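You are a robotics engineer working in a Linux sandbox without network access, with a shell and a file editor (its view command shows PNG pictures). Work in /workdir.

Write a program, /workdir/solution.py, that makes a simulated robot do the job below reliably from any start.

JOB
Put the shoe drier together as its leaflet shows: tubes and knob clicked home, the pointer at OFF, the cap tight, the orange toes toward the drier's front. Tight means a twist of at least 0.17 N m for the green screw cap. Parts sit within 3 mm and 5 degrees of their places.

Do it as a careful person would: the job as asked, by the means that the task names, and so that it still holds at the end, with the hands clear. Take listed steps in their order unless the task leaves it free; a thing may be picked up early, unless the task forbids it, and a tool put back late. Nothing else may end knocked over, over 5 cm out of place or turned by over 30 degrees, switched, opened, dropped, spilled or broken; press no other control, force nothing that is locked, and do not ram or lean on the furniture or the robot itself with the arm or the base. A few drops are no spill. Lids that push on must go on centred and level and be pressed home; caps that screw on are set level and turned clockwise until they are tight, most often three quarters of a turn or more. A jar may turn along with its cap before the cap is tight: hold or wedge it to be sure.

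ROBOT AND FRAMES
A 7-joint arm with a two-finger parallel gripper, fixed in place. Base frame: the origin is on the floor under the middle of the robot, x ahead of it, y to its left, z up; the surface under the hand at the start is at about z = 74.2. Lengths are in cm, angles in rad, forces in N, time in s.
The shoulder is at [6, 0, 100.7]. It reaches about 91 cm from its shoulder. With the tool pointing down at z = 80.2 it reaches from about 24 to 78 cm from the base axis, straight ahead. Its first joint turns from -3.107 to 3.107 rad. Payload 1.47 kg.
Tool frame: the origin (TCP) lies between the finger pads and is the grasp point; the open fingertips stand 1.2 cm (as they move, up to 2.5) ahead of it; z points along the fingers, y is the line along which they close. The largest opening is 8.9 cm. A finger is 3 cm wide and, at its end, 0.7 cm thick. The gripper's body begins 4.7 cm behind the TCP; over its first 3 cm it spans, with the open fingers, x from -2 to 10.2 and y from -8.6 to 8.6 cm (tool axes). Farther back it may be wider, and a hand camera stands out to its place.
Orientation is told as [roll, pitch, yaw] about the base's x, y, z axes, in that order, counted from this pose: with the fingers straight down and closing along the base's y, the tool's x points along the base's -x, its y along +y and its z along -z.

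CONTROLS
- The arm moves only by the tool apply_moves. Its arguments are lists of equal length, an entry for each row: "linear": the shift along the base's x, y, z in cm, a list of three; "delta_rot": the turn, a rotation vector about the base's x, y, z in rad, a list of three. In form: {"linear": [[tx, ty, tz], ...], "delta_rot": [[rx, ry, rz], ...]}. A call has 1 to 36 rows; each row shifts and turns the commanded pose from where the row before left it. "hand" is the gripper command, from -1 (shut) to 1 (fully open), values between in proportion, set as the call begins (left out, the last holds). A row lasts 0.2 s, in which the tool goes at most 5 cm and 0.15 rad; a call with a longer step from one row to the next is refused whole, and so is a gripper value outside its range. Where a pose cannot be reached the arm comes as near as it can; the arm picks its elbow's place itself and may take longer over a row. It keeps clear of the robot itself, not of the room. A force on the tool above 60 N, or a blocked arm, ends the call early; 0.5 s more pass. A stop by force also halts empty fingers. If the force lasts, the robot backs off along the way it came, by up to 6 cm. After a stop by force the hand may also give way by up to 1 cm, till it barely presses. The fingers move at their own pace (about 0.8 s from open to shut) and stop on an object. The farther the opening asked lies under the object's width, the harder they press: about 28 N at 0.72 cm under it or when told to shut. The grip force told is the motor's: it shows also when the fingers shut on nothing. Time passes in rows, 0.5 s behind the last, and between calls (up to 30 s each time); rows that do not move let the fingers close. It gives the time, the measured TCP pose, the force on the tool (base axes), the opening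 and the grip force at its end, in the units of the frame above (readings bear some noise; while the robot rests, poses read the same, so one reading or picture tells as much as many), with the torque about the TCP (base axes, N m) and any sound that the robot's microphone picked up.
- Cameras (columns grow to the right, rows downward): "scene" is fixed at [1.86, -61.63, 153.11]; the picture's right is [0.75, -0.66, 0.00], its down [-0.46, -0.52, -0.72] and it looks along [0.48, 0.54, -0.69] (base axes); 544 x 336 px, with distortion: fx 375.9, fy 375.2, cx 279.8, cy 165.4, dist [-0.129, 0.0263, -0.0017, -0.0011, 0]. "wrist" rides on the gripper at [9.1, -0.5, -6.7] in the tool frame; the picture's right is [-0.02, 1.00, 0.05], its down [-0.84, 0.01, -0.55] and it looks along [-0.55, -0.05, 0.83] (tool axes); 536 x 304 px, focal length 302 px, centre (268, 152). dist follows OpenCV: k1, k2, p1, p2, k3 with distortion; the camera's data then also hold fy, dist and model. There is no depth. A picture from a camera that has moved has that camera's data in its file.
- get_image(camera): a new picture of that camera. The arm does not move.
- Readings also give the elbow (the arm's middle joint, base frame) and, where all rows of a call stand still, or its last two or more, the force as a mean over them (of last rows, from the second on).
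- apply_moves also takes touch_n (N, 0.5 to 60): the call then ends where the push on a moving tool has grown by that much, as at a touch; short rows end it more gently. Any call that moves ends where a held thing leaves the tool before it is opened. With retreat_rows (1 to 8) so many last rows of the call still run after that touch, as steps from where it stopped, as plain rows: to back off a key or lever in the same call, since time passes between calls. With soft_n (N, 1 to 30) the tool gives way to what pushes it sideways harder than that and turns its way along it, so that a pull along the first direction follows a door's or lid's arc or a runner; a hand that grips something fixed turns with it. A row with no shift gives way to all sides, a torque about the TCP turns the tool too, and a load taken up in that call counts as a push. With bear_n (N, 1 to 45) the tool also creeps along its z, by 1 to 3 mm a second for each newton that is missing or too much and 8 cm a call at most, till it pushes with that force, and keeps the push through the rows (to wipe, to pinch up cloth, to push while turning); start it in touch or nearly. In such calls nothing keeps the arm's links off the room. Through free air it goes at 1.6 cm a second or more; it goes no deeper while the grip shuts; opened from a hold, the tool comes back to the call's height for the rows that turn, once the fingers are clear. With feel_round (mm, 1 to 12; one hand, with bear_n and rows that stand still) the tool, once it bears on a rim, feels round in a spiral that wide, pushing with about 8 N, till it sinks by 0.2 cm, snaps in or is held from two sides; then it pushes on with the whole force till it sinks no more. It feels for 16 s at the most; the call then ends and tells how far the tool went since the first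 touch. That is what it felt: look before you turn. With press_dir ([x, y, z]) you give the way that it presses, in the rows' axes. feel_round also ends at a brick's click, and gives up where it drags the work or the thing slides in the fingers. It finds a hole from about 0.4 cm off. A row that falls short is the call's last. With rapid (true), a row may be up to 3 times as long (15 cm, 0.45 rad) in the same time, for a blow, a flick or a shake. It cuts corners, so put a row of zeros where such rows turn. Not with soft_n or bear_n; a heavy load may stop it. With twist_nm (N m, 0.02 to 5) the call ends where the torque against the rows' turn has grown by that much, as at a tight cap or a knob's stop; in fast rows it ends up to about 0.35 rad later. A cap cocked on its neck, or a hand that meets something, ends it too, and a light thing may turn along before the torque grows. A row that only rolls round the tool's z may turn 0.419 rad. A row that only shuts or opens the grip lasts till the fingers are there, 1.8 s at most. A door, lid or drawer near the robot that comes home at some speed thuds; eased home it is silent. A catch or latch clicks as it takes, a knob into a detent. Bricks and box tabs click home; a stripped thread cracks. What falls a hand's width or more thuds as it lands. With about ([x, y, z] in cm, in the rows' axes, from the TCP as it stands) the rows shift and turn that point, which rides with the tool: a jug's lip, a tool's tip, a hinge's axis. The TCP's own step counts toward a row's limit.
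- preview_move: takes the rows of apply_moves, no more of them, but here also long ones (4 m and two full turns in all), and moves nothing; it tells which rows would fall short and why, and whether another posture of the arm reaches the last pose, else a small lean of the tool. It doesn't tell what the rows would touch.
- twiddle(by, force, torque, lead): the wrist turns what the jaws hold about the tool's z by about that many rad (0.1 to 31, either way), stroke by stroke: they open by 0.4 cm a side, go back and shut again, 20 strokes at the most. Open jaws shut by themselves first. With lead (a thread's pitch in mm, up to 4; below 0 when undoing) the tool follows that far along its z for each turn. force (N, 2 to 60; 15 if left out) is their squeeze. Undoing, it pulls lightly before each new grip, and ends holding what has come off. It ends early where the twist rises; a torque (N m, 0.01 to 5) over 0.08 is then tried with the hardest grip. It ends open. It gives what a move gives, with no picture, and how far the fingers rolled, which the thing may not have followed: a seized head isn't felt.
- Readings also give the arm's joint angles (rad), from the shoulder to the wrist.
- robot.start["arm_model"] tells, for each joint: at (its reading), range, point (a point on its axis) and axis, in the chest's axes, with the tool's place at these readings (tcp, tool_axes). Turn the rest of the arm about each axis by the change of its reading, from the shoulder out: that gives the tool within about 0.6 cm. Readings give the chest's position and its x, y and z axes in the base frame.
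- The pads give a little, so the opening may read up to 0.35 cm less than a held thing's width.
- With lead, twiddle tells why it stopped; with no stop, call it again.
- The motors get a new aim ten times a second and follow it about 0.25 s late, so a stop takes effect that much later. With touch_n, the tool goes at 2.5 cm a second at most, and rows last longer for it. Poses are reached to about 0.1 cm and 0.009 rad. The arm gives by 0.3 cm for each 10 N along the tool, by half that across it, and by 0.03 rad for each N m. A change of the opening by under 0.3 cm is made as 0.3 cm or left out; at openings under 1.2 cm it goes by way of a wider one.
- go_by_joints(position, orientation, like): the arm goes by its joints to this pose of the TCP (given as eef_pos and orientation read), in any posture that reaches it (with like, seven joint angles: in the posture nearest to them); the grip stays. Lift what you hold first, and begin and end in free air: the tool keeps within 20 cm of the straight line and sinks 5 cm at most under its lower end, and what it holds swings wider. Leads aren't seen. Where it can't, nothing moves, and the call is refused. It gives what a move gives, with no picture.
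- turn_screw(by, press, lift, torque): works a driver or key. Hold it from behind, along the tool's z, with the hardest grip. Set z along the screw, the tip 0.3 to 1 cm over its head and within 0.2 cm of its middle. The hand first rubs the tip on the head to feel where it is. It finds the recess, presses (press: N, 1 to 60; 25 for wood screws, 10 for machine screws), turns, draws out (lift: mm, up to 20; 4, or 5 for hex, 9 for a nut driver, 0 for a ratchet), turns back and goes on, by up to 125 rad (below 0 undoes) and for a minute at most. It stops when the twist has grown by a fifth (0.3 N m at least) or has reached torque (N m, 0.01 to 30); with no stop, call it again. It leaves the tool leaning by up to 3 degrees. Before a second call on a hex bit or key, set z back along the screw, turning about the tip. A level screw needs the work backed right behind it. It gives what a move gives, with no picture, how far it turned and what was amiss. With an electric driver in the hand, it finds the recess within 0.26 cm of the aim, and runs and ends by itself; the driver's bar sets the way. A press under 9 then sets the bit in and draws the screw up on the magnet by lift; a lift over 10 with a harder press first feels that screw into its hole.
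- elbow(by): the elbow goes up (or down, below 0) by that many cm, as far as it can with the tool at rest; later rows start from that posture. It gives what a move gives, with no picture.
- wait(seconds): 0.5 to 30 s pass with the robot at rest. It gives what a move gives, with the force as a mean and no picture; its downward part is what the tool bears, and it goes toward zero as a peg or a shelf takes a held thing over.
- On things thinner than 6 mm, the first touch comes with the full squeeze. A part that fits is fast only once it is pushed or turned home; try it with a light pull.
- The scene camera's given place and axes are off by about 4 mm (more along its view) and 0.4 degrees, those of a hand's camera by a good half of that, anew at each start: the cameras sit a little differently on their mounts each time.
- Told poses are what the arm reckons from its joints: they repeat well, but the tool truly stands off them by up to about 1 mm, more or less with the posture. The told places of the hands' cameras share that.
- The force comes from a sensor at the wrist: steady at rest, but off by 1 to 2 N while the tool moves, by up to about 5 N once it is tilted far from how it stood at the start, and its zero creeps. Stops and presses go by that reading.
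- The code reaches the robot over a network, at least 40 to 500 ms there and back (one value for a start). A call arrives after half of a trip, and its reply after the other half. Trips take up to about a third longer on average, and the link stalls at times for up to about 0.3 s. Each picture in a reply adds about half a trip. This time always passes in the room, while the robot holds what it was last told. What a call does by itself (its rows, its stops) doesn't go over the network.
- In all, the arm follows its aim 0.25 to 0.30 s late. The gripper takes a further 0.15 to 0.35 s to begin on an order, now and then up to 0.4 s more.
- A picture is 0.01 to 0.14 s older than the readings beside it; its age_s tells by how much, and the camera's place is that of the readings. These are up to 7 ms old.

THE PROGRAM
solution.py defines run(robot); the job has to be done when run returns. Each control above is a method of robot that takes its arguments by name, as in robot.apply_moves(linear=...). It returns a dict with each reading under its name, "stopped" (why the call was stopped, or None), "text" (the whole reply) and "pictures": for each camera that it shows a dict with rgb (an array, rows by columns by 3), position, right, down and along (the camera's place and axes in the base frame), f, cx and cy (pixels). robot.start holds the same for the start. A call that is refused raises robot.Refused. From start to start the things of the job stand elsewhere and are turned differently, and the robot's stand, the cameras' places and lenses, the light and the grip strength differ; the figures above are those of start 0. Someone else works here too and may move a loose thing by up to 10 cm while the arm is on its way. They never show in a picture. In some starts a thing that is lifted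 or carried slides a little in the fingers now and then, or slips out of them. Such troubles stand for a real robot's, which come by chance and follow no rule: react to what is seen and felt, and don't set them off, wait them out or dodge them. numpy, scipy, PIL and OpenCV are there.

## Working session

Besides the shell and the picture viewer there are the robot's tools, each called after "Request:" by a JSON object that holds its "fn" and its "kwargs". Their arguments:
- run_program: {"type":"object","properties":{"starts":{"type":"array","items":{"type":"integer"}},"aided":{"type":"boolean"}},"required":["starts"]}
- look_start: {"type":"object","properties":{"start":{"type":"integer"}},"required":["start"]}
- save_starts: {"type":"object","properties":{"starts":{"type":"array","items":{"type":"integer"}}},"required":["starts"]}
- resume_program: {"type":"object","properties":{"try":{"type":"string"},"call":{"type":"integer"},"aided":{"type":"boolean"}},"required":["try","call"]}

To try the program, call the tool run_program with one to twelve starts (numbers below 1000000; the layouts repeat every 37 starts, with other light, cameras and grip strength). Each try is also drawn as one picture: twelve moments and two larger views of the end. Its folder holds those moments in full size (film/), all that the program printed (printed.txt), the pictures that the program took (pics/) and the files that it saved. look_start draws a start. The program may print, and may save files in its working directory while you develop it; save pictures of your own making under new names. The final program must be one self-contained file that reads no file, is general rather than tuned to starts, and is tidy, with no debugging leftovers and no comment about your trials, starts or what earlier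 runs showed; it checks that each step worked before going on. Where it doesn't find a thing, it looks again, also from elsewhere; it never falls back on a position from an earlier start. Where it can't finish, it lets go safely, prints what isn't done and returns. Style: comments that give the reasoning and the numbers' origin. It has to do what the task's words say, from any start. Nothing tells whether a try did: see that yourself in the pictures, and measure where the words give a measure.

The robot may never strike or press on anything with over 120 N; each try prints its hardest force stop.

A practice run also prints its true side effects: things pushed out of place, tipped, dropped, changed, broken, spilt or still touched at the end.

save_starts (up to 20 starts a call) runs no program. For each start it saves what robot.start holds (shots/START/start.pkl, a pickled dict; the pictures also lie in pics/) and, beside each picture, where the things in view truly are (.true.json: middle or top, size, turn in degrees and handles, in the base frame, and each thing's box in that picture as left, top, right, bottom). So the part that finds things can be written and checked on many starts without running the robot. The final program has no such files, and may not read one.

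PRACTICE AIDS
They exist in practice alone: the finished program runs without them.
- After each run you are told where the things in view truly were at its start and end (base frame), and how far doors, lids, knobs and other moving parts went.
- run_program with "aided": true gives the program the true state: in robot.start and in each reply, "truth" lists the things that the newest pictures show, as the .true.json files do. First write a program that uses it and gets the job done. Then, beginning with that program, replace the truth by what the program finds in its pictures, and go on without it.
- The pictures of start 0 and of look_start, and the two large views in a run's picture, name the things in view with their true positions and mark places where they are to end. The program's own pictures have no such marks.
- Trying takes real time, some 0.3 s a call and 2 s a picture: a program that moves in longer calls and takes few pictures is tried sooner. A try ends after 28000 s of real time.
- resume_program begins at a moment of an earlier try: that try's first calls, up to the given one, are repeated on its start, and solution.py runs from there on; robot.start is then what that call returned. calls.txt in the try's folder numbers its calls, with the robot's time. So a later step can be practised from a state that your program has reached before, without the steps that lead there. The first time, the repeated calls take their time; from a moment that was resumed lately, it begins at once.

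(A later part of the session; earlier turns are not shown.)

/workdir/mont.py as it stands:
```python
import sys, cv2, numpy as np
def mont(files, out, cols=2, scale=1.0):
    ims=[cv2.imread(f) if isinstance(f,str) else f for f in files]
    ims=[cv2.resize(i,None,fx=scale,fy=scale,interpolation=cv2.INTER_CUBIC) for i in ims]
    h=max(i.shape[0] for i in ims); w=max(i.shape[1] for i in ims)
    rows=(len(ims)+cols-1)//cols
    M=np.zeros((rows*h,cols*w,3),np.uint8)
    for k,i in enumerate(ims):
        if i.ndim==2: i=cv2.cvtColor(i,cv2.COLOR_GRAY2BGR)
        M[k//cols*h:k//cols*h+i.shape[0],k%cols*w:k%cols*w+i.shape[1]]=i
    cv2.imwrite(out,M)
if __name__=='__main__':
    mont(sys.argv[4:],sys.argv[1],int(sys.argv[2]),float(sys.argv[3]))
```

Request:
{"fn": "run_program", "kwargs": {"starts": [237,240,241,242,243,244,245,246,247,248,249,250]}}

```text
start 237: the program ran to its end; ended at 1446 s after 879 calls; force stops 0; side effects: none; picture: runs/051_start237/film.png
truly, at the start (base frame, cm): shoe drier base middle [52.2, 16.8, 77.4], turned -97.0 degrees; orange shoe nozzle middle [33.0, 56.5, 78.1], turned -41.0 degrees; blue glove nozzle middle [60.6, 53.4, 77.8], turned 46.0 degrees; orange shoe nozzle middle [35.0, 8.5, 78.1], turned -177.0 degrees; blue glove nozzle middle [31.8, 0.7, 77.8], turned -52.0 degrees; air filter middle [40.2, -8.2, 77.7], turned 101.0 degrees; cedar scent block middle [38.2, 21.2, 75.8], turned 27.0 degrees; long air tube middle [45.7, 45.2, 81.5], turned 103.0 degrees; short air tube middle [58.5, -14.3, 79.1], turned -78.0 degrees; long air tube middle [47.9, 36.0, 81.5], turned 102.0 degrees; short air tube middle [56.7, -5.0, 79.1], turned -79.0 degrees; green screw cap middle [29.4, 31.6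, 77.3], turned 69.0 degrees; black timer knob middle [42.4, -15.4, 76.8], turned -80.0 degrees; packing insert middle [38.3, 38.7, 75.0], turned -77.0 degrees
truly, at the end (base frame, cm): shoe drier base middle [52.2, 16.8, 77.4], turned -96.0 degrees; orange shoe nozzle middle [54.2, 11.2, 93.3], turned -97.0 degrees; blue glove nozzle middle [48.3, 8.4, 88.3], turned 82.0 degrees; orange shoe nozzle middle [55.4, 21.7, 93.3], turned -96.0 degrees; blue glove nozzle middle [50.3, 25.8, 88.3], turned 83.0 degrees; air filter middle [56.0, 16.3, 78.8], turned -96.0 degrees; long air tube middle [56.5, 21.6, 84.1], turned 83.0 degrees; short air tube middle [48.4, 8.4, 81.8], turned -97.0 degrees; long air tube middle [55.4, 11.1, 84.1], turned -96.0 degrees; short air tube middle [50.3, 25.8, 81.8], turned -97.0 degrees; green screw cap middle [49.5, 19.8, 81.1], turned -131.0 degrees; black timer knob middle [48.8, 14.4, 80.6], turned -96.0 degrees; shoe drier leaflet middle [76.5, 19.8, 87.3], turned -81.0 degrees; packing insert middle [38.3, 38.6, 75.0], turned -77.0 degrees
truly, parts that move: card box lid flap turns from 90 (shut) to 0 (open) degrees: 0 at the start, 0 to 0 on the way, 0 at the end; card box left lid wing turns from 90 (shut) to 0 (open) degrees: 0 at the start, 0 to 0 on the way, 0 at the end; card box lid turns from 90 (shut) to 0 (open) degrees: 0 at the start, 0 to 0 on the way, 0 at the end; card box left back ear turns from 90 (shut) to 0 (open) degrees: 0 at the start, 0 to 0 on the way, 0 at the end
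blue nozzle: the part slipped out of the fingers
blue nozzle: the part slipped out of the fingers
blue nozzle: there is no clear way for the hand
blue nozzle: there is no clear way for the hand
blue nozzle: there is no clear way for the hand
The shoe drier is put together.

start 240: the program ran to its end; ended at 806 s after 480 calls; force stops 0; side effects: none; picture: runs/051_start240/film.png
truly, at the start (base frame, cm): shoe drier base middle [48.0, 14.6, 76.8], turned -111.0 degrees; orange shoe nozzle middle [27.7, 13.3, 77.4], turned 10.0 degrees; blue glove nozzle middle [60.7, 32.2, 77.2], turned 121.0 degrees; orange shoe nozzle middle [64.9, -17.1, 77.4], turned 155.0 degrees; blue glove nozzle middle [24.6, -8.8, 77.2], turned 169.0 degrees; air filter middle [35.9, -4.2, 77.1], turned 85.0 degrees; cedar scent block middle [36.0, 21.6, 75.1], turned -175.0 degrees; long air tube middle [44.1, 50.5, 80.9], turned 100.0 degrees; short air tube middle [52.1, -15.2, 78.5], turned -93.0 degrees; long air tube middle [45.8, 41.0, 80.9], turned 99.0 degrees; short air tube middle [52.9, -5.6, 78.5], turned -95.0 degrees; green screw cap middle [29.0, 39.2, 76.6], turned -23.0 degrees; black timer knob middle [35.8, -11.8, 76.1], turned -151.0 degrees; packing insert middle [43.7, -9.6, 74.3], turned -95.0 degrees; card box lid flap middle [64.3, -30.0, 73.5], turned to 0.0 degrees (shut 90.0, open 0.0); card box left lid wing middle [54.6, -40.2, 73.5], turned to 0.0 degrees (shut 90.0, open 0.0)
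truly, at the end (base frame, cm): shoe drier base middle [47.8, 14.7, 76.8], turned -111.0 degrees; orange shoe nozzle middle [48.4, 8.7, 92.9], turned -112.0 degrees; blue glove nozzle middle [48.3, 24.0, 87.8], turned -111.0 degrees; orange shoe nozzle middle [52.2, 18.8, 92.9], turned -111.0 degrees; blue glove nozzle middle [41.9, 7.4, 87.8], turned 70.0 degrees; air filter middle [51.4, 13.3, 78.2], turned 69.0 degrees; long air tube middle [53.3, 18.3, 83.6], turned 69.0 degrees; short air tube middle [48.2, 24.0, 81.2], turned 69.0 degrees; long air tube middle [49.5, 8.3, 83.6], turned 69.0 degrees; short air tube middle [41.9, 7.4, 81.2], turned -111.0 degrees; green screw cap middle [45.9, 18.4, 80.5], turned -130.0 degrees; black timer knob middle [43.9, 13.2, 80.0], turned -111.0 degrees
truly, parts that move: card box lid flap turns from 90 (shut) to 0 (open) degrees: 0 at the start, 0 to 0 on the way, 0 at the end; card box left lid wing turns from 90 (shut) to 0 (open) degrees: 0 at the start, 0 to 0 on the way, 0 at the end; card box lid turns from 90 (shut) to 0 (open) degrees: 0 at the start, 0 to 0 on the way, 0 at the end; card box right lid wing turns from 90 (shut) to 0 (open) degrees: 0 at the start, 0 to 0 on the way, 0 at the end
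orange nozzle: it is no longer where it was seen
The shoe drier is put together.

start 241: the program ran to its end; ended at 977 s after 609 calls; force stops 0; side effects: none; picture: runs/051_start241/film.png
truly, at the start (base frame, cm): shoe drier base middle [33.2, 45.4, 76.5], turned -139.0 degrees; orange shoe nozzle middle [20.7, 75.1, 77.1], turned 48.0 degrees; blue glove nozzle middle [18.7, 50.4, 76.9], turned 97.0 degrees; orange shoe nozzle middle [22.4, 32.9, 77.1], turned -19.0 degrees; blue glove nozzle middle [52.4, 47.0, 76.9], turned -108.0 degrees; air filter middle [45.3, 19.7, 76.7], turned 139.0 degrees; cedar scent block middle [1.9, 44.2, 74.8], turned -46.0 degrees; long air tube middle [14.1, 69.1, 80.4], turned -26.0 degrees; short air tube middle [5.8, 73.1, 78.1], turned -26.0 degrees; long air tube middle [55.8, 32.3, 80.4], turned 140.0 degrees; short air tube middle [62.9, 26.3, 78.1], turned 140.0 degrees; green screw cap middle [5.3, 53.5, 76.3], turned -48.0 degrees; black timer knob middle [52.3, 11.8, 75.8], turned 18.0 degrees; packing insert middle [6.3, 63.4, 74.1], turned -26.0 degrees
truly, at the end (base frame, cm): shoe drier base middle [33.1, 45.4, 76.5], turned -139.0 degrees; orange shoe nozzle middle [38.8, 46.8, 91.9], turned -139.0 degrees; blue glove nozzle middle [24.9, 41.9, 87.0], turned -139.0 degrees; orange shoe nozzle middle [30.9, 40.1, 91.9], turned -139.0 degrees; blue glove nozzle middle [37.8, 53.1, 87.0], turned -139.0 degrees; air filter middle [35.6, 42.6, 77.8], turned -139.0 degrees; long air tube middle [31.7, 39.2, 83.0], turned 41.0 degrees; short air tube middle [24.9, 41.9, 80.7], turned -139.0 degrees; long air tube middle [39.5, 46.0, 83.0], turned -139.0 degrees; short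 air tube middle [37.8, 53.1, 80.7], turned -139.0 degrees; green screw cap middle [33.2, 49.4, 80.0], turned 97.0 degrees; black timer knob middle [29.2, 45.9, 79.6], turned -139.0 degrees
truly, parts that move: card box lid flap turns from 90 (shut) to 0 (open) degrees: 0 at the start, 0 to 0 on the way, 0 at the end; card box left lid wing turns from 90 (shut) to 0 (open) degrees: 0 at the start, 0 to 0 on the way, 0 at the end; card box left back ear turns from 90 (shut) to 0 (open) degrees: 0 at the start, 0 to 0 on the way, 0 at the end
orange nozzle: it is no longer where it was seen
The shoe drier is put together.

start 242: the program ran to its end; ended at 779 s after 489 calls; force stops 0; side effects: none; picture: runs/051_start242/film.png
truly, at the start (base frame, cm): shoe drier base middle [41.9, 34.9, 76.7], turned -44.0 degrees; orange shoe nozzle middle [18.0, 74.0, 77.3], turned -105.0 degrees; blue glove nozzle middle [50.6, 44.7, 77.1], turned 140.0 degrees; orange shoe nozzle middle [25.5, 36.2, 77.3], turned 175.0 degrees; blue glove nozzle middle [42.6, -1.6, 77.1], turned 27.0 degrees; air filter middle [9.8, 51.0, 77.0], turned 123.0 degrees; cedar scent block middle [35.7, 59.7, 75.0], turned 125.0 degrees; long air tube middle [62.8, 14.1, 80.7], turned 124.0 degrees; short air tube middle [23.9, 60.1, 78.3], turned -58.0 degrees; long air tube middle [57.5, 21.9, 80.7], turned -55.0 degrees; short air tube middle [29.0, 52.1, 78.3], turned 123.0 degrees; green screw cap middle [46.8, 6.7, 76.5], turned -141.0 degrees; black timer knob middle [13.9, 44.7, 76.1], turned -124.0 degrees; packing insert middle [19.1, 51.4, 74.3], turned -57.0 degrees; packing insert middle [53.0, 13.1, 74.3], turned -56.0 degrees
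truly, at the end (base frame, cm): shoe drier base middle [41.9, 34.9, 76.7], turned -44.0 degrees; orange shoe nozzle middle [47.5, 33.1, 92.5], turned -44.0 degrees; blue glove nozzle middle [33.7, 38.9, 87.5], turned -45.0 degrees; orange shoe nozzle middle [39.9, 40.5, 92.5], turned -45.0 degrees; blue glove nozzle middle [46.1, 26.7, 87.5], turned -44.0 degrees; air filter middle [44.5, 37.6, 78.1], turned -45.0 degrees; long air tube middle [48.3, 33.9, 83.4], turned 136.0 degrees; short air tube middle [46.1, 26.7, 81.0], turned 135.0 degrees; long air tube middle [40.7, 41.3, 83.4], turned -44.0 degrees; short air tube middle [33.7, 38.9, 81.0], turned 135.0 degrees; green screw cap middle [37.8, 34.6, 80.4], turned 135.0 degrees; black timer knob middle [41.7, 30.8, 79.9], turned -44.0 degrees
truly, parts that move: card box lid flap turns from 90 (shut) to 0 (open) degrees: 0 at the start, 0 to 0 on the way, 0 at the end; card box left lid wing turns from 90 (shut) to 0 (open) degrees: 0 at the start, 0 to 0 on the way, 0 at the end; card box left back ear turns from 90 (shut) to 0 (open) degrees: 0 at the start, 0 to 0 on the way, 0 at the end; card box lid turns from 90 (shut) to 0 (open) degrees: 0 at the start, 0 to 0 on the way, 0 at the end
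The shoe drier is put together.

start 243: the program ran to its end; ended at 697 s after 443 calls; force stops 0; side effects: none; picture: runs/051_start243/film.png
truly, at the start (base frame, cm): shoe drier base middle [53.9, 2.8, 76.7], turned -12.0 degrees; orange shoe nozzle middle [58.1, 47.9, 77.4], turned 53.0 degrees; blue glove nozzle middle [34.2, 1.0, 77.2], turned 101.0 degrees; orange shoe nozzle middle [44.4, 33.1, 78.2], turned -66.0 degrees; blue glove nozzle middle [49.6, 24.4, 78.0], turned -68.0 degrees; air filter middle [37.2, 29.9, 77.0], turned 114.0 degrees; cedar scent block middle [70.7, 30.6, 75.0], turned 84.0 degrees; long air tube middle [59.2, -18.3, 81.0], turned 101.0 degrees; short air tube middle [53.6, 37.2, 78.5], turned -67.0 degrees; long air tube middle [61.1, -28.2, 81.0], turned 101.0 degrees; short air tube middle [57.6, 28.0, 78.5], turned 114.0 degrees; green screw cap middle [41.4, -31.0, 76.6], turned -77.0 degrees; black timer knob middle [42.6, 21.4, 76.1], turned -5.0 degrees; packing insert middle [47.1, 28.8, 74.1], turned -66.0 degrees
truly, at the end (base frame, cm): shoe drier base middle [53.9, 2.8, 76.7], turned -12.0 degrees; orange shoe nozzle middle [60.0, 4.4, 93.6], turned -12.0 degrees; blue glove nozzle middle [44.2, 1.7, 88.3], turned 169.0 degrees; orange shoe nozzle middle [48.9, 6.7, 93.6], turned -11.0 degrees; blue glove nozzle middle [62.3, -2.1, 88.3], turned 169.0 degrees; air filter middle [54.7, 6.8, 78.2], turned -12.0 degrees; long air tube middle [60.2, 5.6, 83.8], turned 168.0 degrees; short air tube middle [62.3, -2.1, 81.3], turned 168.0 degrees; long air tube middle [49.2, 7.9, 83.8], turned 169.0 degrees; short air tube middle [44.2, 1.7, 81.3], turned 168.0 degrees; green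 screw cap middle [50.4, 0.2, 80.6], turned -133.0 degrees; black timer knob middle [56.1, -1.0, 80.1], turned -13.0 degrees
truly, parts that move: card box lid flap turns from 90 (shut) to 0 (open) degrees: 0 at the start, 0 to 0 on the way, 0 at the end; card box left lid wing turns from 90 (shut) to 0 (open) degrees: 0 at the start, 0 to 0 on the way, 0 at the end; card box left back ear turns from 90 (shut) to 0 (open) degrees: 0 at the start, 0 to 0 on the way, 0 at the end
The shoe drier is put together.

start 244: the program ran to its end; ended at 759 s after 482 calls; force stops 0; side effects: none; picture: runs/051_start244/film.png
truly, at the start (base frame, cm): shoe drier base middle [54.3, 13.0, 78.6], turned -88.0 degrees; orange shoe nozzle middle [71.9, 40.4, 79.3], turned -38.0 degrees; blue glove nozzle middle [34.8, 21.2, 79.0], turned 149.0 degrees; orange shoe nozzle middle [33.3, 12.5, 79.3], turned -132.0 degrees; blue glove nozzle middle [64.4, -4.3, 79.0], turned 64.0 degrees; air filter middle [36.4, -7.2, 78.9], turned -96.0 degrees; cedar scent block middle [38.8, 57.1, 76.7], turned -31.0 degrees; long air tube middle [56.5, 46.6, 83.0], turned 100.0 degrees; short air tube middle [54.5, -10.0, 80.4], turned -99.0 degrees; long air tube middle [58.4, 36.4, 83.0], turned -80.0 degrees; short air tube middle [53.0, -20.2, 80.4], turned 82.0 degrees; green screw cap middle [38.8, 35.6, 78.4], turned -85.0 degrees; black timer knob middle [32.4, -17.4, 77.9], turned 64.0 degrees; packing insert middle [48.1, 39.8, 75.9], turned -80.0 degrees
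truly, at the end (base frame, cm): shoe drier base middle [54.2, 13.1, 78.6], turned -88.0 degrees; orange shoe nozzle middle [57.2, 7.3, 95.9], turned -88.0 degrees; blue glove nozzle middle [51.3, 3.5, 90.5], turned 91.0 degrees; orange shoe nozzle middle [56.9, 19.0, 95.9], turned -88.0 degrees; blue glove nozzle middle [50.8, 22.5, 90.5], turned 91.0 degrees; air filter middle [58.3, 13.2, 80.1], turned -89.0 degrees; long air tube middle [58.5, 7.4, 85.9], turned 92.0 degrees; short air tube middle [50.8, 22.5, 83.3], turned -88.0 degrees; long air tube middle [58.2, 19.0, 85.9], turned -88.0 degrees; short air tube middle [51.3, 3.4, 83.3], turned 92.0 degrees; green screw cap middle [50.8, 16.0, 82.6], turned 171.0 degrees; black timer knob middle [51.0, 10.0, 82.1], turned -88.0 degrees
truly, parts that move: card box lid flap turns from 90 (shut) to 0 (open) degrees: 0 at the start, 0 to 0 on the way, 0 at the end; card box lid turns from 90 (shut) to 0 (open) degrees: 0 at the start, 0 to 0 on the way, 0 at the end; card box left lid wing turns from 90 (shut) to 0 (open) degrees: 0 at the start, 0 to 0 on the way, 0 at the end
The shoe drier is put together.

start 245: the program ran to its end; ended at 697 s after 449 calls; force stops 0; side effects: none; picture: runs/051_start245/film.png
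truly, at the start (base frame, cm): shoe drier base middle [48.5, 33.1, 77.1], turned -27.0 degrees; orange shoe nozzle middle [36.1, 63.2, 77.8], turned 61.0 degrees; blue glove nozzle middle [36.8, 21.1, 77.5], turned 131.0 degrees; orange shoe nozzle middle [48.9, -7.3, 77.8], turned 72.0 degrees; blue glove nozzle middle [39.5, 5.7, 77.5], turned -174.0 degrees; air filter middle [53.5, 6.5, 77.4], turned 124.0 degrees; cedar scent block middle [31.4, 27.8, 75.4], turned -29.0 degrees; long air tube middle [73.5, 8.1, 81.3], turned -55.0 degrees; short air tube middle [30.5, 52.0, 78.8], turned 139.0 degrees; long air tube middle [67.9, 16.3, 81.3], turned -56.0 degrees; short air tube middle [23.0, 58.5, 78.8], turned -42.0 degrees; green screw cap middle [19.6, 37.0, 76.9], turned 178.0 degrees; black timer knob middle [57.1, 0.0, 76.4], turned 77.0 degrees; packing insert middle [63.2, 7.1, 74.6], turned -56.0 degrees; packing insert middle [20.8, 48.3, 74.6], turned -41.0 degrees
truly, at the end (base frame, cm): shoe drier base middle [48.5, 33.1, 77.1], turned -27.0 degrees; orange shoe nozzle middle [44.8, 38.1, 93.6], turned -27.0 degrees; blue glove nozzle middle [55.2, 26.3, 88.4], turned -27.0 degrees; orange shoe nozzle middle [54.7, 33.0, 93.6], turned -27.0 degrees; blue glove nozzle middle [39.1, 34.7, 88.4], turned -27.0 degrees; air filter middle [50.3, 36.6, 78.6], turned 152.0 degrees; long air tube middle [55.2, 34.1, 84.1], turned -27.0 degrees; short air tube middle [39.0, 34.7, 81.6], turned 153.0 degrees; long air tube middle [45.4, 39.2, 84.1], turned -27.0 degrees; short air tube middle [55.2, 26.3, 81.6], turned 153.0 degrees; green screw cap middle [44.5, 31.6, 80.9], turned -169.0 degrees; black timer knob middle [49.6, 29.0, 80.4], turned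 -28.0 degrees; shoe drier leaflet middle [64.3, 54.9, 86.8], turned -53.0 degrees
truly, parts that move: card box left lid wing turns from 90 (shut) to 0 (open) degrees: 0 at the start, 0 to 0 on the way, 0 at the end; card box left back ear turns from 90 (shut) to 0 (open) degrees: 0 at the start, 0 to 0 on the way, 0 at the end; card box lid flap turns from 90 (shut) to 0 (open) degrees: 0 at the start, 0 to 0 on the way, 0 at the end
The shoe drier is put together.

start 246: the program ran to its end; ended at 1041 s after 609 calls; force stops 0; side effects: none; picture: runs/051_start246/film.png
truly, at the start (base frame, cm): shoe drier base middle [39.9, 43.0, 78.1], turned -24.0 degrees; orange shoe nozzle middle [18.0, 34.9, 78.8], turned -166.0 degrees; blue glove nozzle middle [17.5, 58.0, 79.4], turned 156.0 degrees; orange shoe nozzle middle [69.1, 40.4, 78.8], turned -118.0 degrees; blue glove nozzle middle [77.6, 47.6, 78.6], turned -66.0 degrees; air filter middle [46.6, 15.9, 78.4], turned -39.0 degrees; cedar scent block middle [10.1, 39.2, 76.3], turned 167.0 degrees; long air tube middle [11.5, 70.6, 82.5], turned 156.0 degrees; short air tube middle [21.1, 66.4, 79.9], turned 156.0 degrees; long air tube middle [66.3, 23.8, 82.5], turned -39.0 degrees; short air tube middle [58.2, 30.3, 79.9], turned -39.0 degrees; green screw cap middle [12.3, 47.1, 77.9], turned -146.0 degrees; black timer knob middle [52.4, 8.4, 77.4], turned -30.0 degrees; packing insert middle [56.2, 19.5, 75.4], turned -39.0 degrees
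truly, at the end (base frame, cm): shoe drier base middle [39.9, 43.0, 78.1], turned -24.0 degrees; orange shoe nozzle middle [35.7, 48.1, 95.6], turned -24.0 degrees; blue glove nozzle middle [29.8, 44.1, 90.1], turned 156.0 degrees; orange shoe nozzle middle [46.4, 43.2, 95.6], turned -24.0 degrees; blue glove nozzle middle [47.4, 36.2, 90.1], turned 156.0 degrees; air filter middle [41.6, 46.8, 79.6], turned -24.0 degrees; long air tube middle [46.9, 44.4, 85.5], turned 156.0 degrees; short air tube middle [47.3, 36.2, 82.9], turned 156.0 degrees; long air tube middle [36.2, 49.2, 85.5], turned -24.0 degrees; short air tube middle [29.8, 44.1, 82.9], turned -24.0 degrees; green screw cap middle [35.7, 41.2, 82.1], turned 47.0 degrees; black timer knob middle [41.3, 38.7, 81.6], turned -26.0 degrees
truly, parts that move: card box left lid wing turns from 90 (shut) to 0 (open) degrees: 0 at the start, 0 to 0 on the way, 0 at the end; card box left back ear turns from 90 (shut) to 0 (open) degrees: 0 at the start, 0 to 0 on the way, 0 at the end; card box lid flap turns from 90 (shut) to 0 (open) degrees: 0 at the start, 0 to 0 on the way, 0 at the end; card box right lid wing turns from 90 (shut) to 0 (open) degrees: 0 at the start, 0 to 0 on the way, 0 at the end; card box lid turns from 90 (shut) to 0 (open) degrees: 0 at the start, 0 to 0 on the way, 0 at the end
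The shoe drier is put together.

start 247: the program ran to its end; ended at 747 s after 477 calls; force stops 0; side effects: none; picture: runs/051_start247/film.png
truly, at the start (base frame, cm): shoe drier base middle [45.3, 40.4, 77.5], turned 151.0 degrees; orange shoe nozzle middle [19.3, 66.2, 79.1], turned -70.0 degrees; blue glove nozzle middle [22.8, 41.5, 77.9], turned 134.0 degrees; orange shoe nozzle middle [26.1, 28.3, 78.2], turned -180.0 degrees; blue glove nozzle middle [30.7, 17.2, 77.9], turned -62.0 degrees; air filter middle [47.5, 18.1, 77.8], turned 106.0 degrees; cedar scent block middle [2.6, 51.0, 75.6], turned -15.0 degrees; long air tube middle [29.2, 69.8, 82.0], turned 110.0 degrees; short air tube middle [32.8, 59.8, 79.3], turned 110.0 degrees; long air tube middle [68.5, 13.1, 82.0], turned -74.0 degrees; short air tube middle [65.6, 23.4, 79.3], turned -74.0 degrees; green screw cap middle [12.5, 54.2, 77.3], turned 3.0 degrees; black timer knob middle [49.6, 6.0, 76.8], turned 125.0 degrees; packing insert middle [57.6, 15.5, 74.8], turned -74.0 degrees
truly, at the end (base frame, cm): shoe drier base middle [45.3, 40.4, 77.5], turned 151.0 degrees; orange shoe nozzle middle [38.6, 40.7, 95.3], turned 153.0 degrees; blue glove nozzle middle [38.3, 47.9, 89.7], turned 150.0 degrees; orange shoe nozzle middle [49.1, 35.0, 95.3], turned 152.0 degrees; blue glove nozzle middle [55.4, 38.5, 89.7], turned 151.0 degrees; air filter middle [43.2, 36.7, 79.1], turned 151.0 degrees; long air tube middle [38.0, 39.5, 85.0], turned 151.0 degrees; short air tube middle [55.4, 38.4, 82.3], turned 151.0 degrees; long air tube middle [48.4, 33.8, 85.0], turned -29.0 degrees; short air tube middle [38.2, 47.9, 82.3], turned -29.0 degrees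; green screw cap middle [49.6, 41.9, 81.6], turned 82.0 degrees; black timer knob middle [44.2, 44.8, 81.1], turned 152.0 degrees
truly, parts that move: card box left lid wing turns from 90 (shut) to 0 (open) degrees: 0 at the start, 0 to 0 on the way, 0 at the end; card box left back ear turns from 90 (shut) to 0 (open) degrees: 0 at the start, 0 to 0 on the way, 0 at the end; card box lid flap turns from 90 (shut) to 0 (open) degrees: 0 at the start, 0 to 0 on the way, 0 at the end
The shoe drier is put together.

start 248: the program ran to its end; ended at 694 s after 431 calls; force stops 0; side effects: none; picture: runs/051_start248/film.png
truly, at the start (base frame, cm): shoe drier base middle [52.2, 8.1, 78.2], turned -75.0 degrees; orange shoe nozzle middle [31.8, 2.8, 78.9], turned 60.0 degrees; blue glove nozzle middle [39.6, 2.2, 78.7], turned -169.0 degrees; orange shoe nozzle middle [66.5, -15.3, 78.9], turned -173.0 degrees; blue glove nozzle middle [75.9, -21.4, 78.7], turned 107.0 degrees; air filter middle [36.5, 38.3, 78.5], turned 96.0 degrees; cedar scent block middle [65.3, 15.3, 76.3], turned -146.0 degrees; long air tube middle [53.0, -30.3, 82.7], turned -87.0 degrees; short air tube middle [56.3, 29.8, 80.0], turned -82.0 degrees; long air tube middle [55.1, 40.3, 82.7], turned 96.0 degrees; short air tube middle [52.4, -19.7, 80.0], turned 92.0 degrees; green screw cap middle [35.2, -30.0, 78.0], turned -32.0 degrees; black timer knob middle [36.3, 28.9, 77.5], turned -83.0 degrees; packing insert middle [46.0, 34.0, 75.5], turned -84.0 degrees
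truly, at the end (base frame, cm): shoe drier base middle [52.2, 8.1, 78.2], turned -75.0 degrees; orange shoe nozzle middle [56.5, 3.1, 95.9], turned -75.0 degrees; blue glove nozzle middle [46.6, 16.7, 90.4], turned -75.0 degrees; orange shoe nozzle middle [53.5, 14.6, 95.9], turned -75.0 degrees; blue glove nozzle middle [51.6, -2.1, 90.4], turned -75.0 degrees; air filter middle [56.3, 9.2, 79.8], turned -75.0 degrees; long air tube middle [54.7, 14.9, 85.7], turned 105.0 degrees; short air tube middle [51.6, -2.2, 83.0], turned -75.0 degrees; long air tube middle [57.8, 3.5, 85.7], turned -75.0 degrees; short air tube middle [46.6, 16.7, 83.0], turned 105.0 degrees; green screw cap middle [48.1, 10.2, 82.3], turned 168.0 degrees; black timer knob middle [49.7, 4.2, 81.8], turned -75.0 degrees
truly, parts that move: card box lid flap turns from 90 (shut) to 0 (open) degrees: 0 at the start, 0 to 0 on the way, 0 at the end; card box left lid wing turns from 90 (shut) to 0 (open) degrees: 0 at the start, 0 to 0 on the way, 0 at the end; card box lid turns from 90 (shut) to 0 (open) degrees: 0 at the start, 0 to 0 on the way, 0 at the end; card box right lid wing turns from 90 (shut) to 0 (open) degrees: 0 at the start, 0 to 0 on the way, 0 at the end
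The shoe drier is put together.

start 249: the program ran to its end; ended at 1221 s after 705 calls; force stops 0; side effects: none; picture: runs/051_start249/film.png
truly, at the start (base frame, cm): shoe drier base middle [43.9, -47.7, 77.5], turned -43.0 degrees; orange shoe nozzle middle [71.9, -3.1, 78.2], turned -34.0 degrees; blue glove nozzle middle [30.7, -38.0, 77.9], turned 135.0 degrees; orange shoe nozzle middle [47.2, -74.5, 78.2], turned -142.0 degrees; blue glove nozzle middle [35.4, -25.5, 77.9], turned 109.0 degrees; air filter middle [16.5, -45.8, 77.8], turned 55.0 degrees; cedar scent block middle [52.2, -8.6, 75.7], turned -153.0 degrees; long air tube middle [25.4, -64.0, 81.7], turned 53.0 degrees; short air tube middle [72.5, -26.9, 79.2], turned 62.0 degrees; long air tube middle [31.0, -55.8, 81.7], turned 55.0 degrees; short air tube middle [67.8, -35.6, 79.2], turned 64.0 degrees; green screw cap middle [51.4, -29.7, 77.3], turned -29.0 degrees; black timer knob middle [8.2, -54.2, 76.8], turned -179.0 degrees; packing insert middle [20.7, -54.7, 74.9], turned -125.0 degrees; packing insert middle [62.1, -26.9, 74.9], turned -118.0 degrees
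truly, at the end (base frame, cm): shoe drier base middle [43.9, -47.7, 77.5], turned -43.0 degrees; orange shoe nozzle middle [41.7, -41.9, 94.1], turned -44.0 degrees; blue glove nozzle middle [35.2, -43.6, 88.9], turned 136.0 degrees; orange shoe nozzle middle [49.8, -49.6, 94.1], turned -44.0 degrees; blue glove nozzle middle [48.5, -56.2, 88.9], turned -44.0 degrees; air filter middle [46.6, -44.9, 79.0], turned 137.0 degrees; long air tube middle [50.7, -48.7, 84.5], turned 137.0 degrees; short air tube middle [35.2, -43.6, 82.0], turned -44.0 degrees; long air tube middle [42.6, -41.0, 84.5], turned 136.0 degrees; short air tube middle [48.5, -56.2, 82.0], turned -43.0 degrees; black timer knob middle [43.8, -52.0, 80.8], turned -45.0 degrees
truly, parts that move: card box left lid wing turns from 90 (shut) to 0 (open) degrees: 0 at the start, 0 to 0 on the way, 0 at the end; card box left back ear turns from 90 (shut) to 0 (open) degrees: 0 at the start, 0 to 0 on the way, 0 at the end; card box lid flap turns from 90 (shut) to 0 (open) degrees: 0 at the start, 0 to 0 on the way, 0 at the end
blue nozzle: the part slipped out of the fingers
The shoe drier is put together.

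start 250: the program ran to its end; ended at 834 s after 480 calls; force stops 0; side effects: none; picture: runs/051_start250/film.png
truly, at the start (base frame, cm): shoe drier base middle [45.7, 36.7, 78.0], turned -46.0 degrees; orange shoe nozzle middle [11.3, 68.4, 78.7], turned 96.0 degrees; blue glove nozzle middle [30.3, 30.8, 78.4], turned -7.0 degrees; orange shoe nozzle middle [36.0, 22.9, 78.7], turned 30.0 degrees; blue glove nozzle middle [51.3, -3.1, 78.4], turned -2.0 degrees; air filter middle [54.4, 8.9, 78.3], turned 142.0 degrees; cedar scent block middle [16.7, 38.9, 76.1], turned -139.0 degrees; long air tube middle [28.4, 66.6, 82.5], turned 142.0 degrees; short air tube middle [66.2, 23.9, 79.8], turned 142.0 degrees; long air tube middle [36.7, 59.7, 82.5], turned 140.0 degrees; short air tube middle [74.6, 17.2, 79.8], turned 142.0 degrees; green screw cap middle [25.5, 46.0, 77.8], turned -74.0 degrees; black timer knob middle [62.0, 3.3, 77.2], turned 76.0 degrees; packing insert middle [26.2, 55.6, 75.2], turned -40.0 degrees
truly, at the end (base frame, cm): shoe drier base middle [45.7, 36.7, 78.0], turned -46.0 degrees; orange shoe nozzle middle [52.0, 34.5, 96.0], turned -46.0 degrees; blue glove nozzle middle [36.5, 41.5, 90.3], turned -45.0 degrees; orange shoe nozzle middle [43.6, 43.1, 96.0], turned -46.0 degrees; blue glove nozzle middle [50.3, 27.3, 90.3], turned -45.0 degrees; air filter middle [48.7, 39.7, 79.6], turned 135.0 degrees; long air tube middle [53.0, 35.4, 85.6], turned 134.0 degrees; short air tube middle [36.4, 41.5, 82.9], turned -45.0 degrees; long air tube middle [44.5, 44.0, 85.6], turned 135.0 degrees; short air tube middle [50.3, 27.4, 82.9], turned -46.0 degrees; green screw cap middle [41.0, 36.5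, 82.1], turned -174.0 degrees; black timer knob middle [45.4, 32.1, 81.6], turned -46.0 degrees
truly, parts that move: card box lid flap turns from 90 (shut) to 0 (open) degrees: 0 at the start, 0 to 0 on the way, 0 at the end; card box left lid wing turns from 90 (shut) to 0 (open) degrees: 0 at the start, 0 to 0 on the way, 0 at the end
The shoe drier is put together.
```

View /workdir/runs/051_start249/film.png

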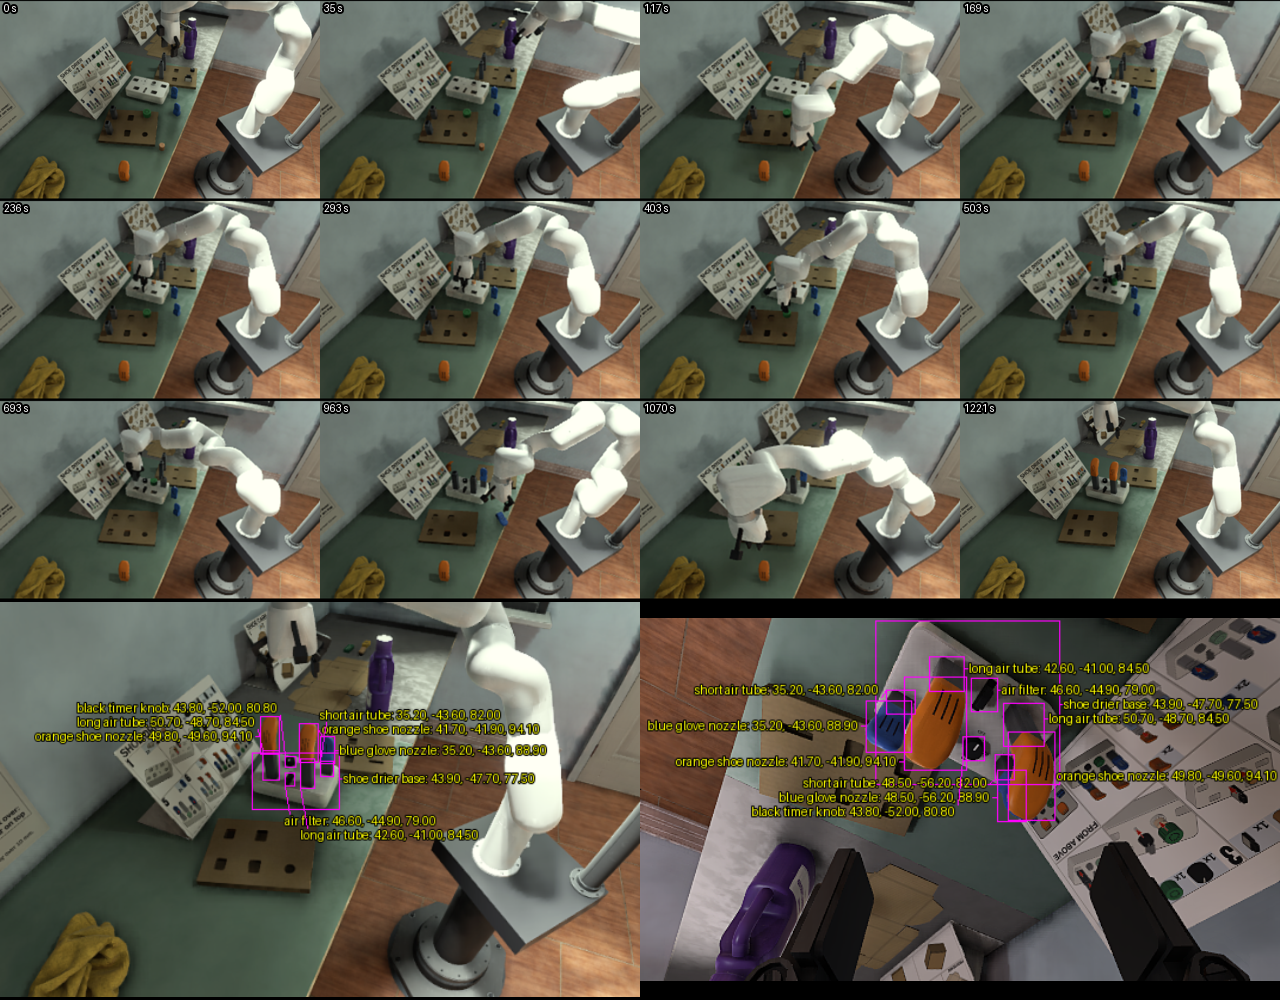

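View /workdir/runs/051_start237/film.png

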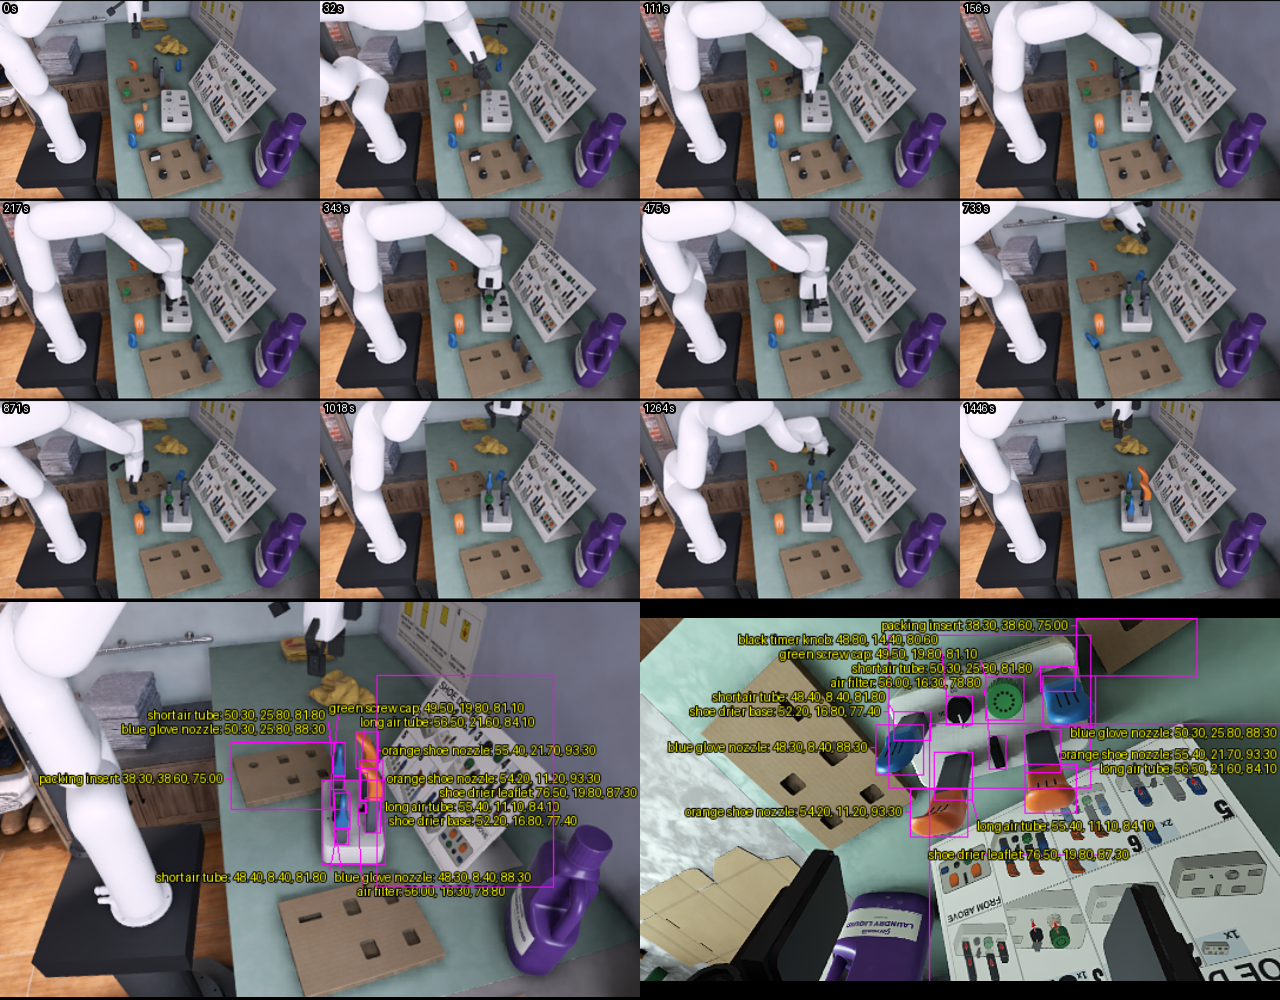

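```bash
cd /workdir; cmp solution.py runs/051_start250/solution.py && echo "same as tested"; python3 - <<'E'
import cv2,glob,os
from mont import mont
ims=[cv2.imread(f) for f in sorted(glob.glob('runs/051_start249/pics/*_wrist.png'))[-4:]]
mont(ims,'v/a.png',2,1.0)
E
```

```text
same as tested
```

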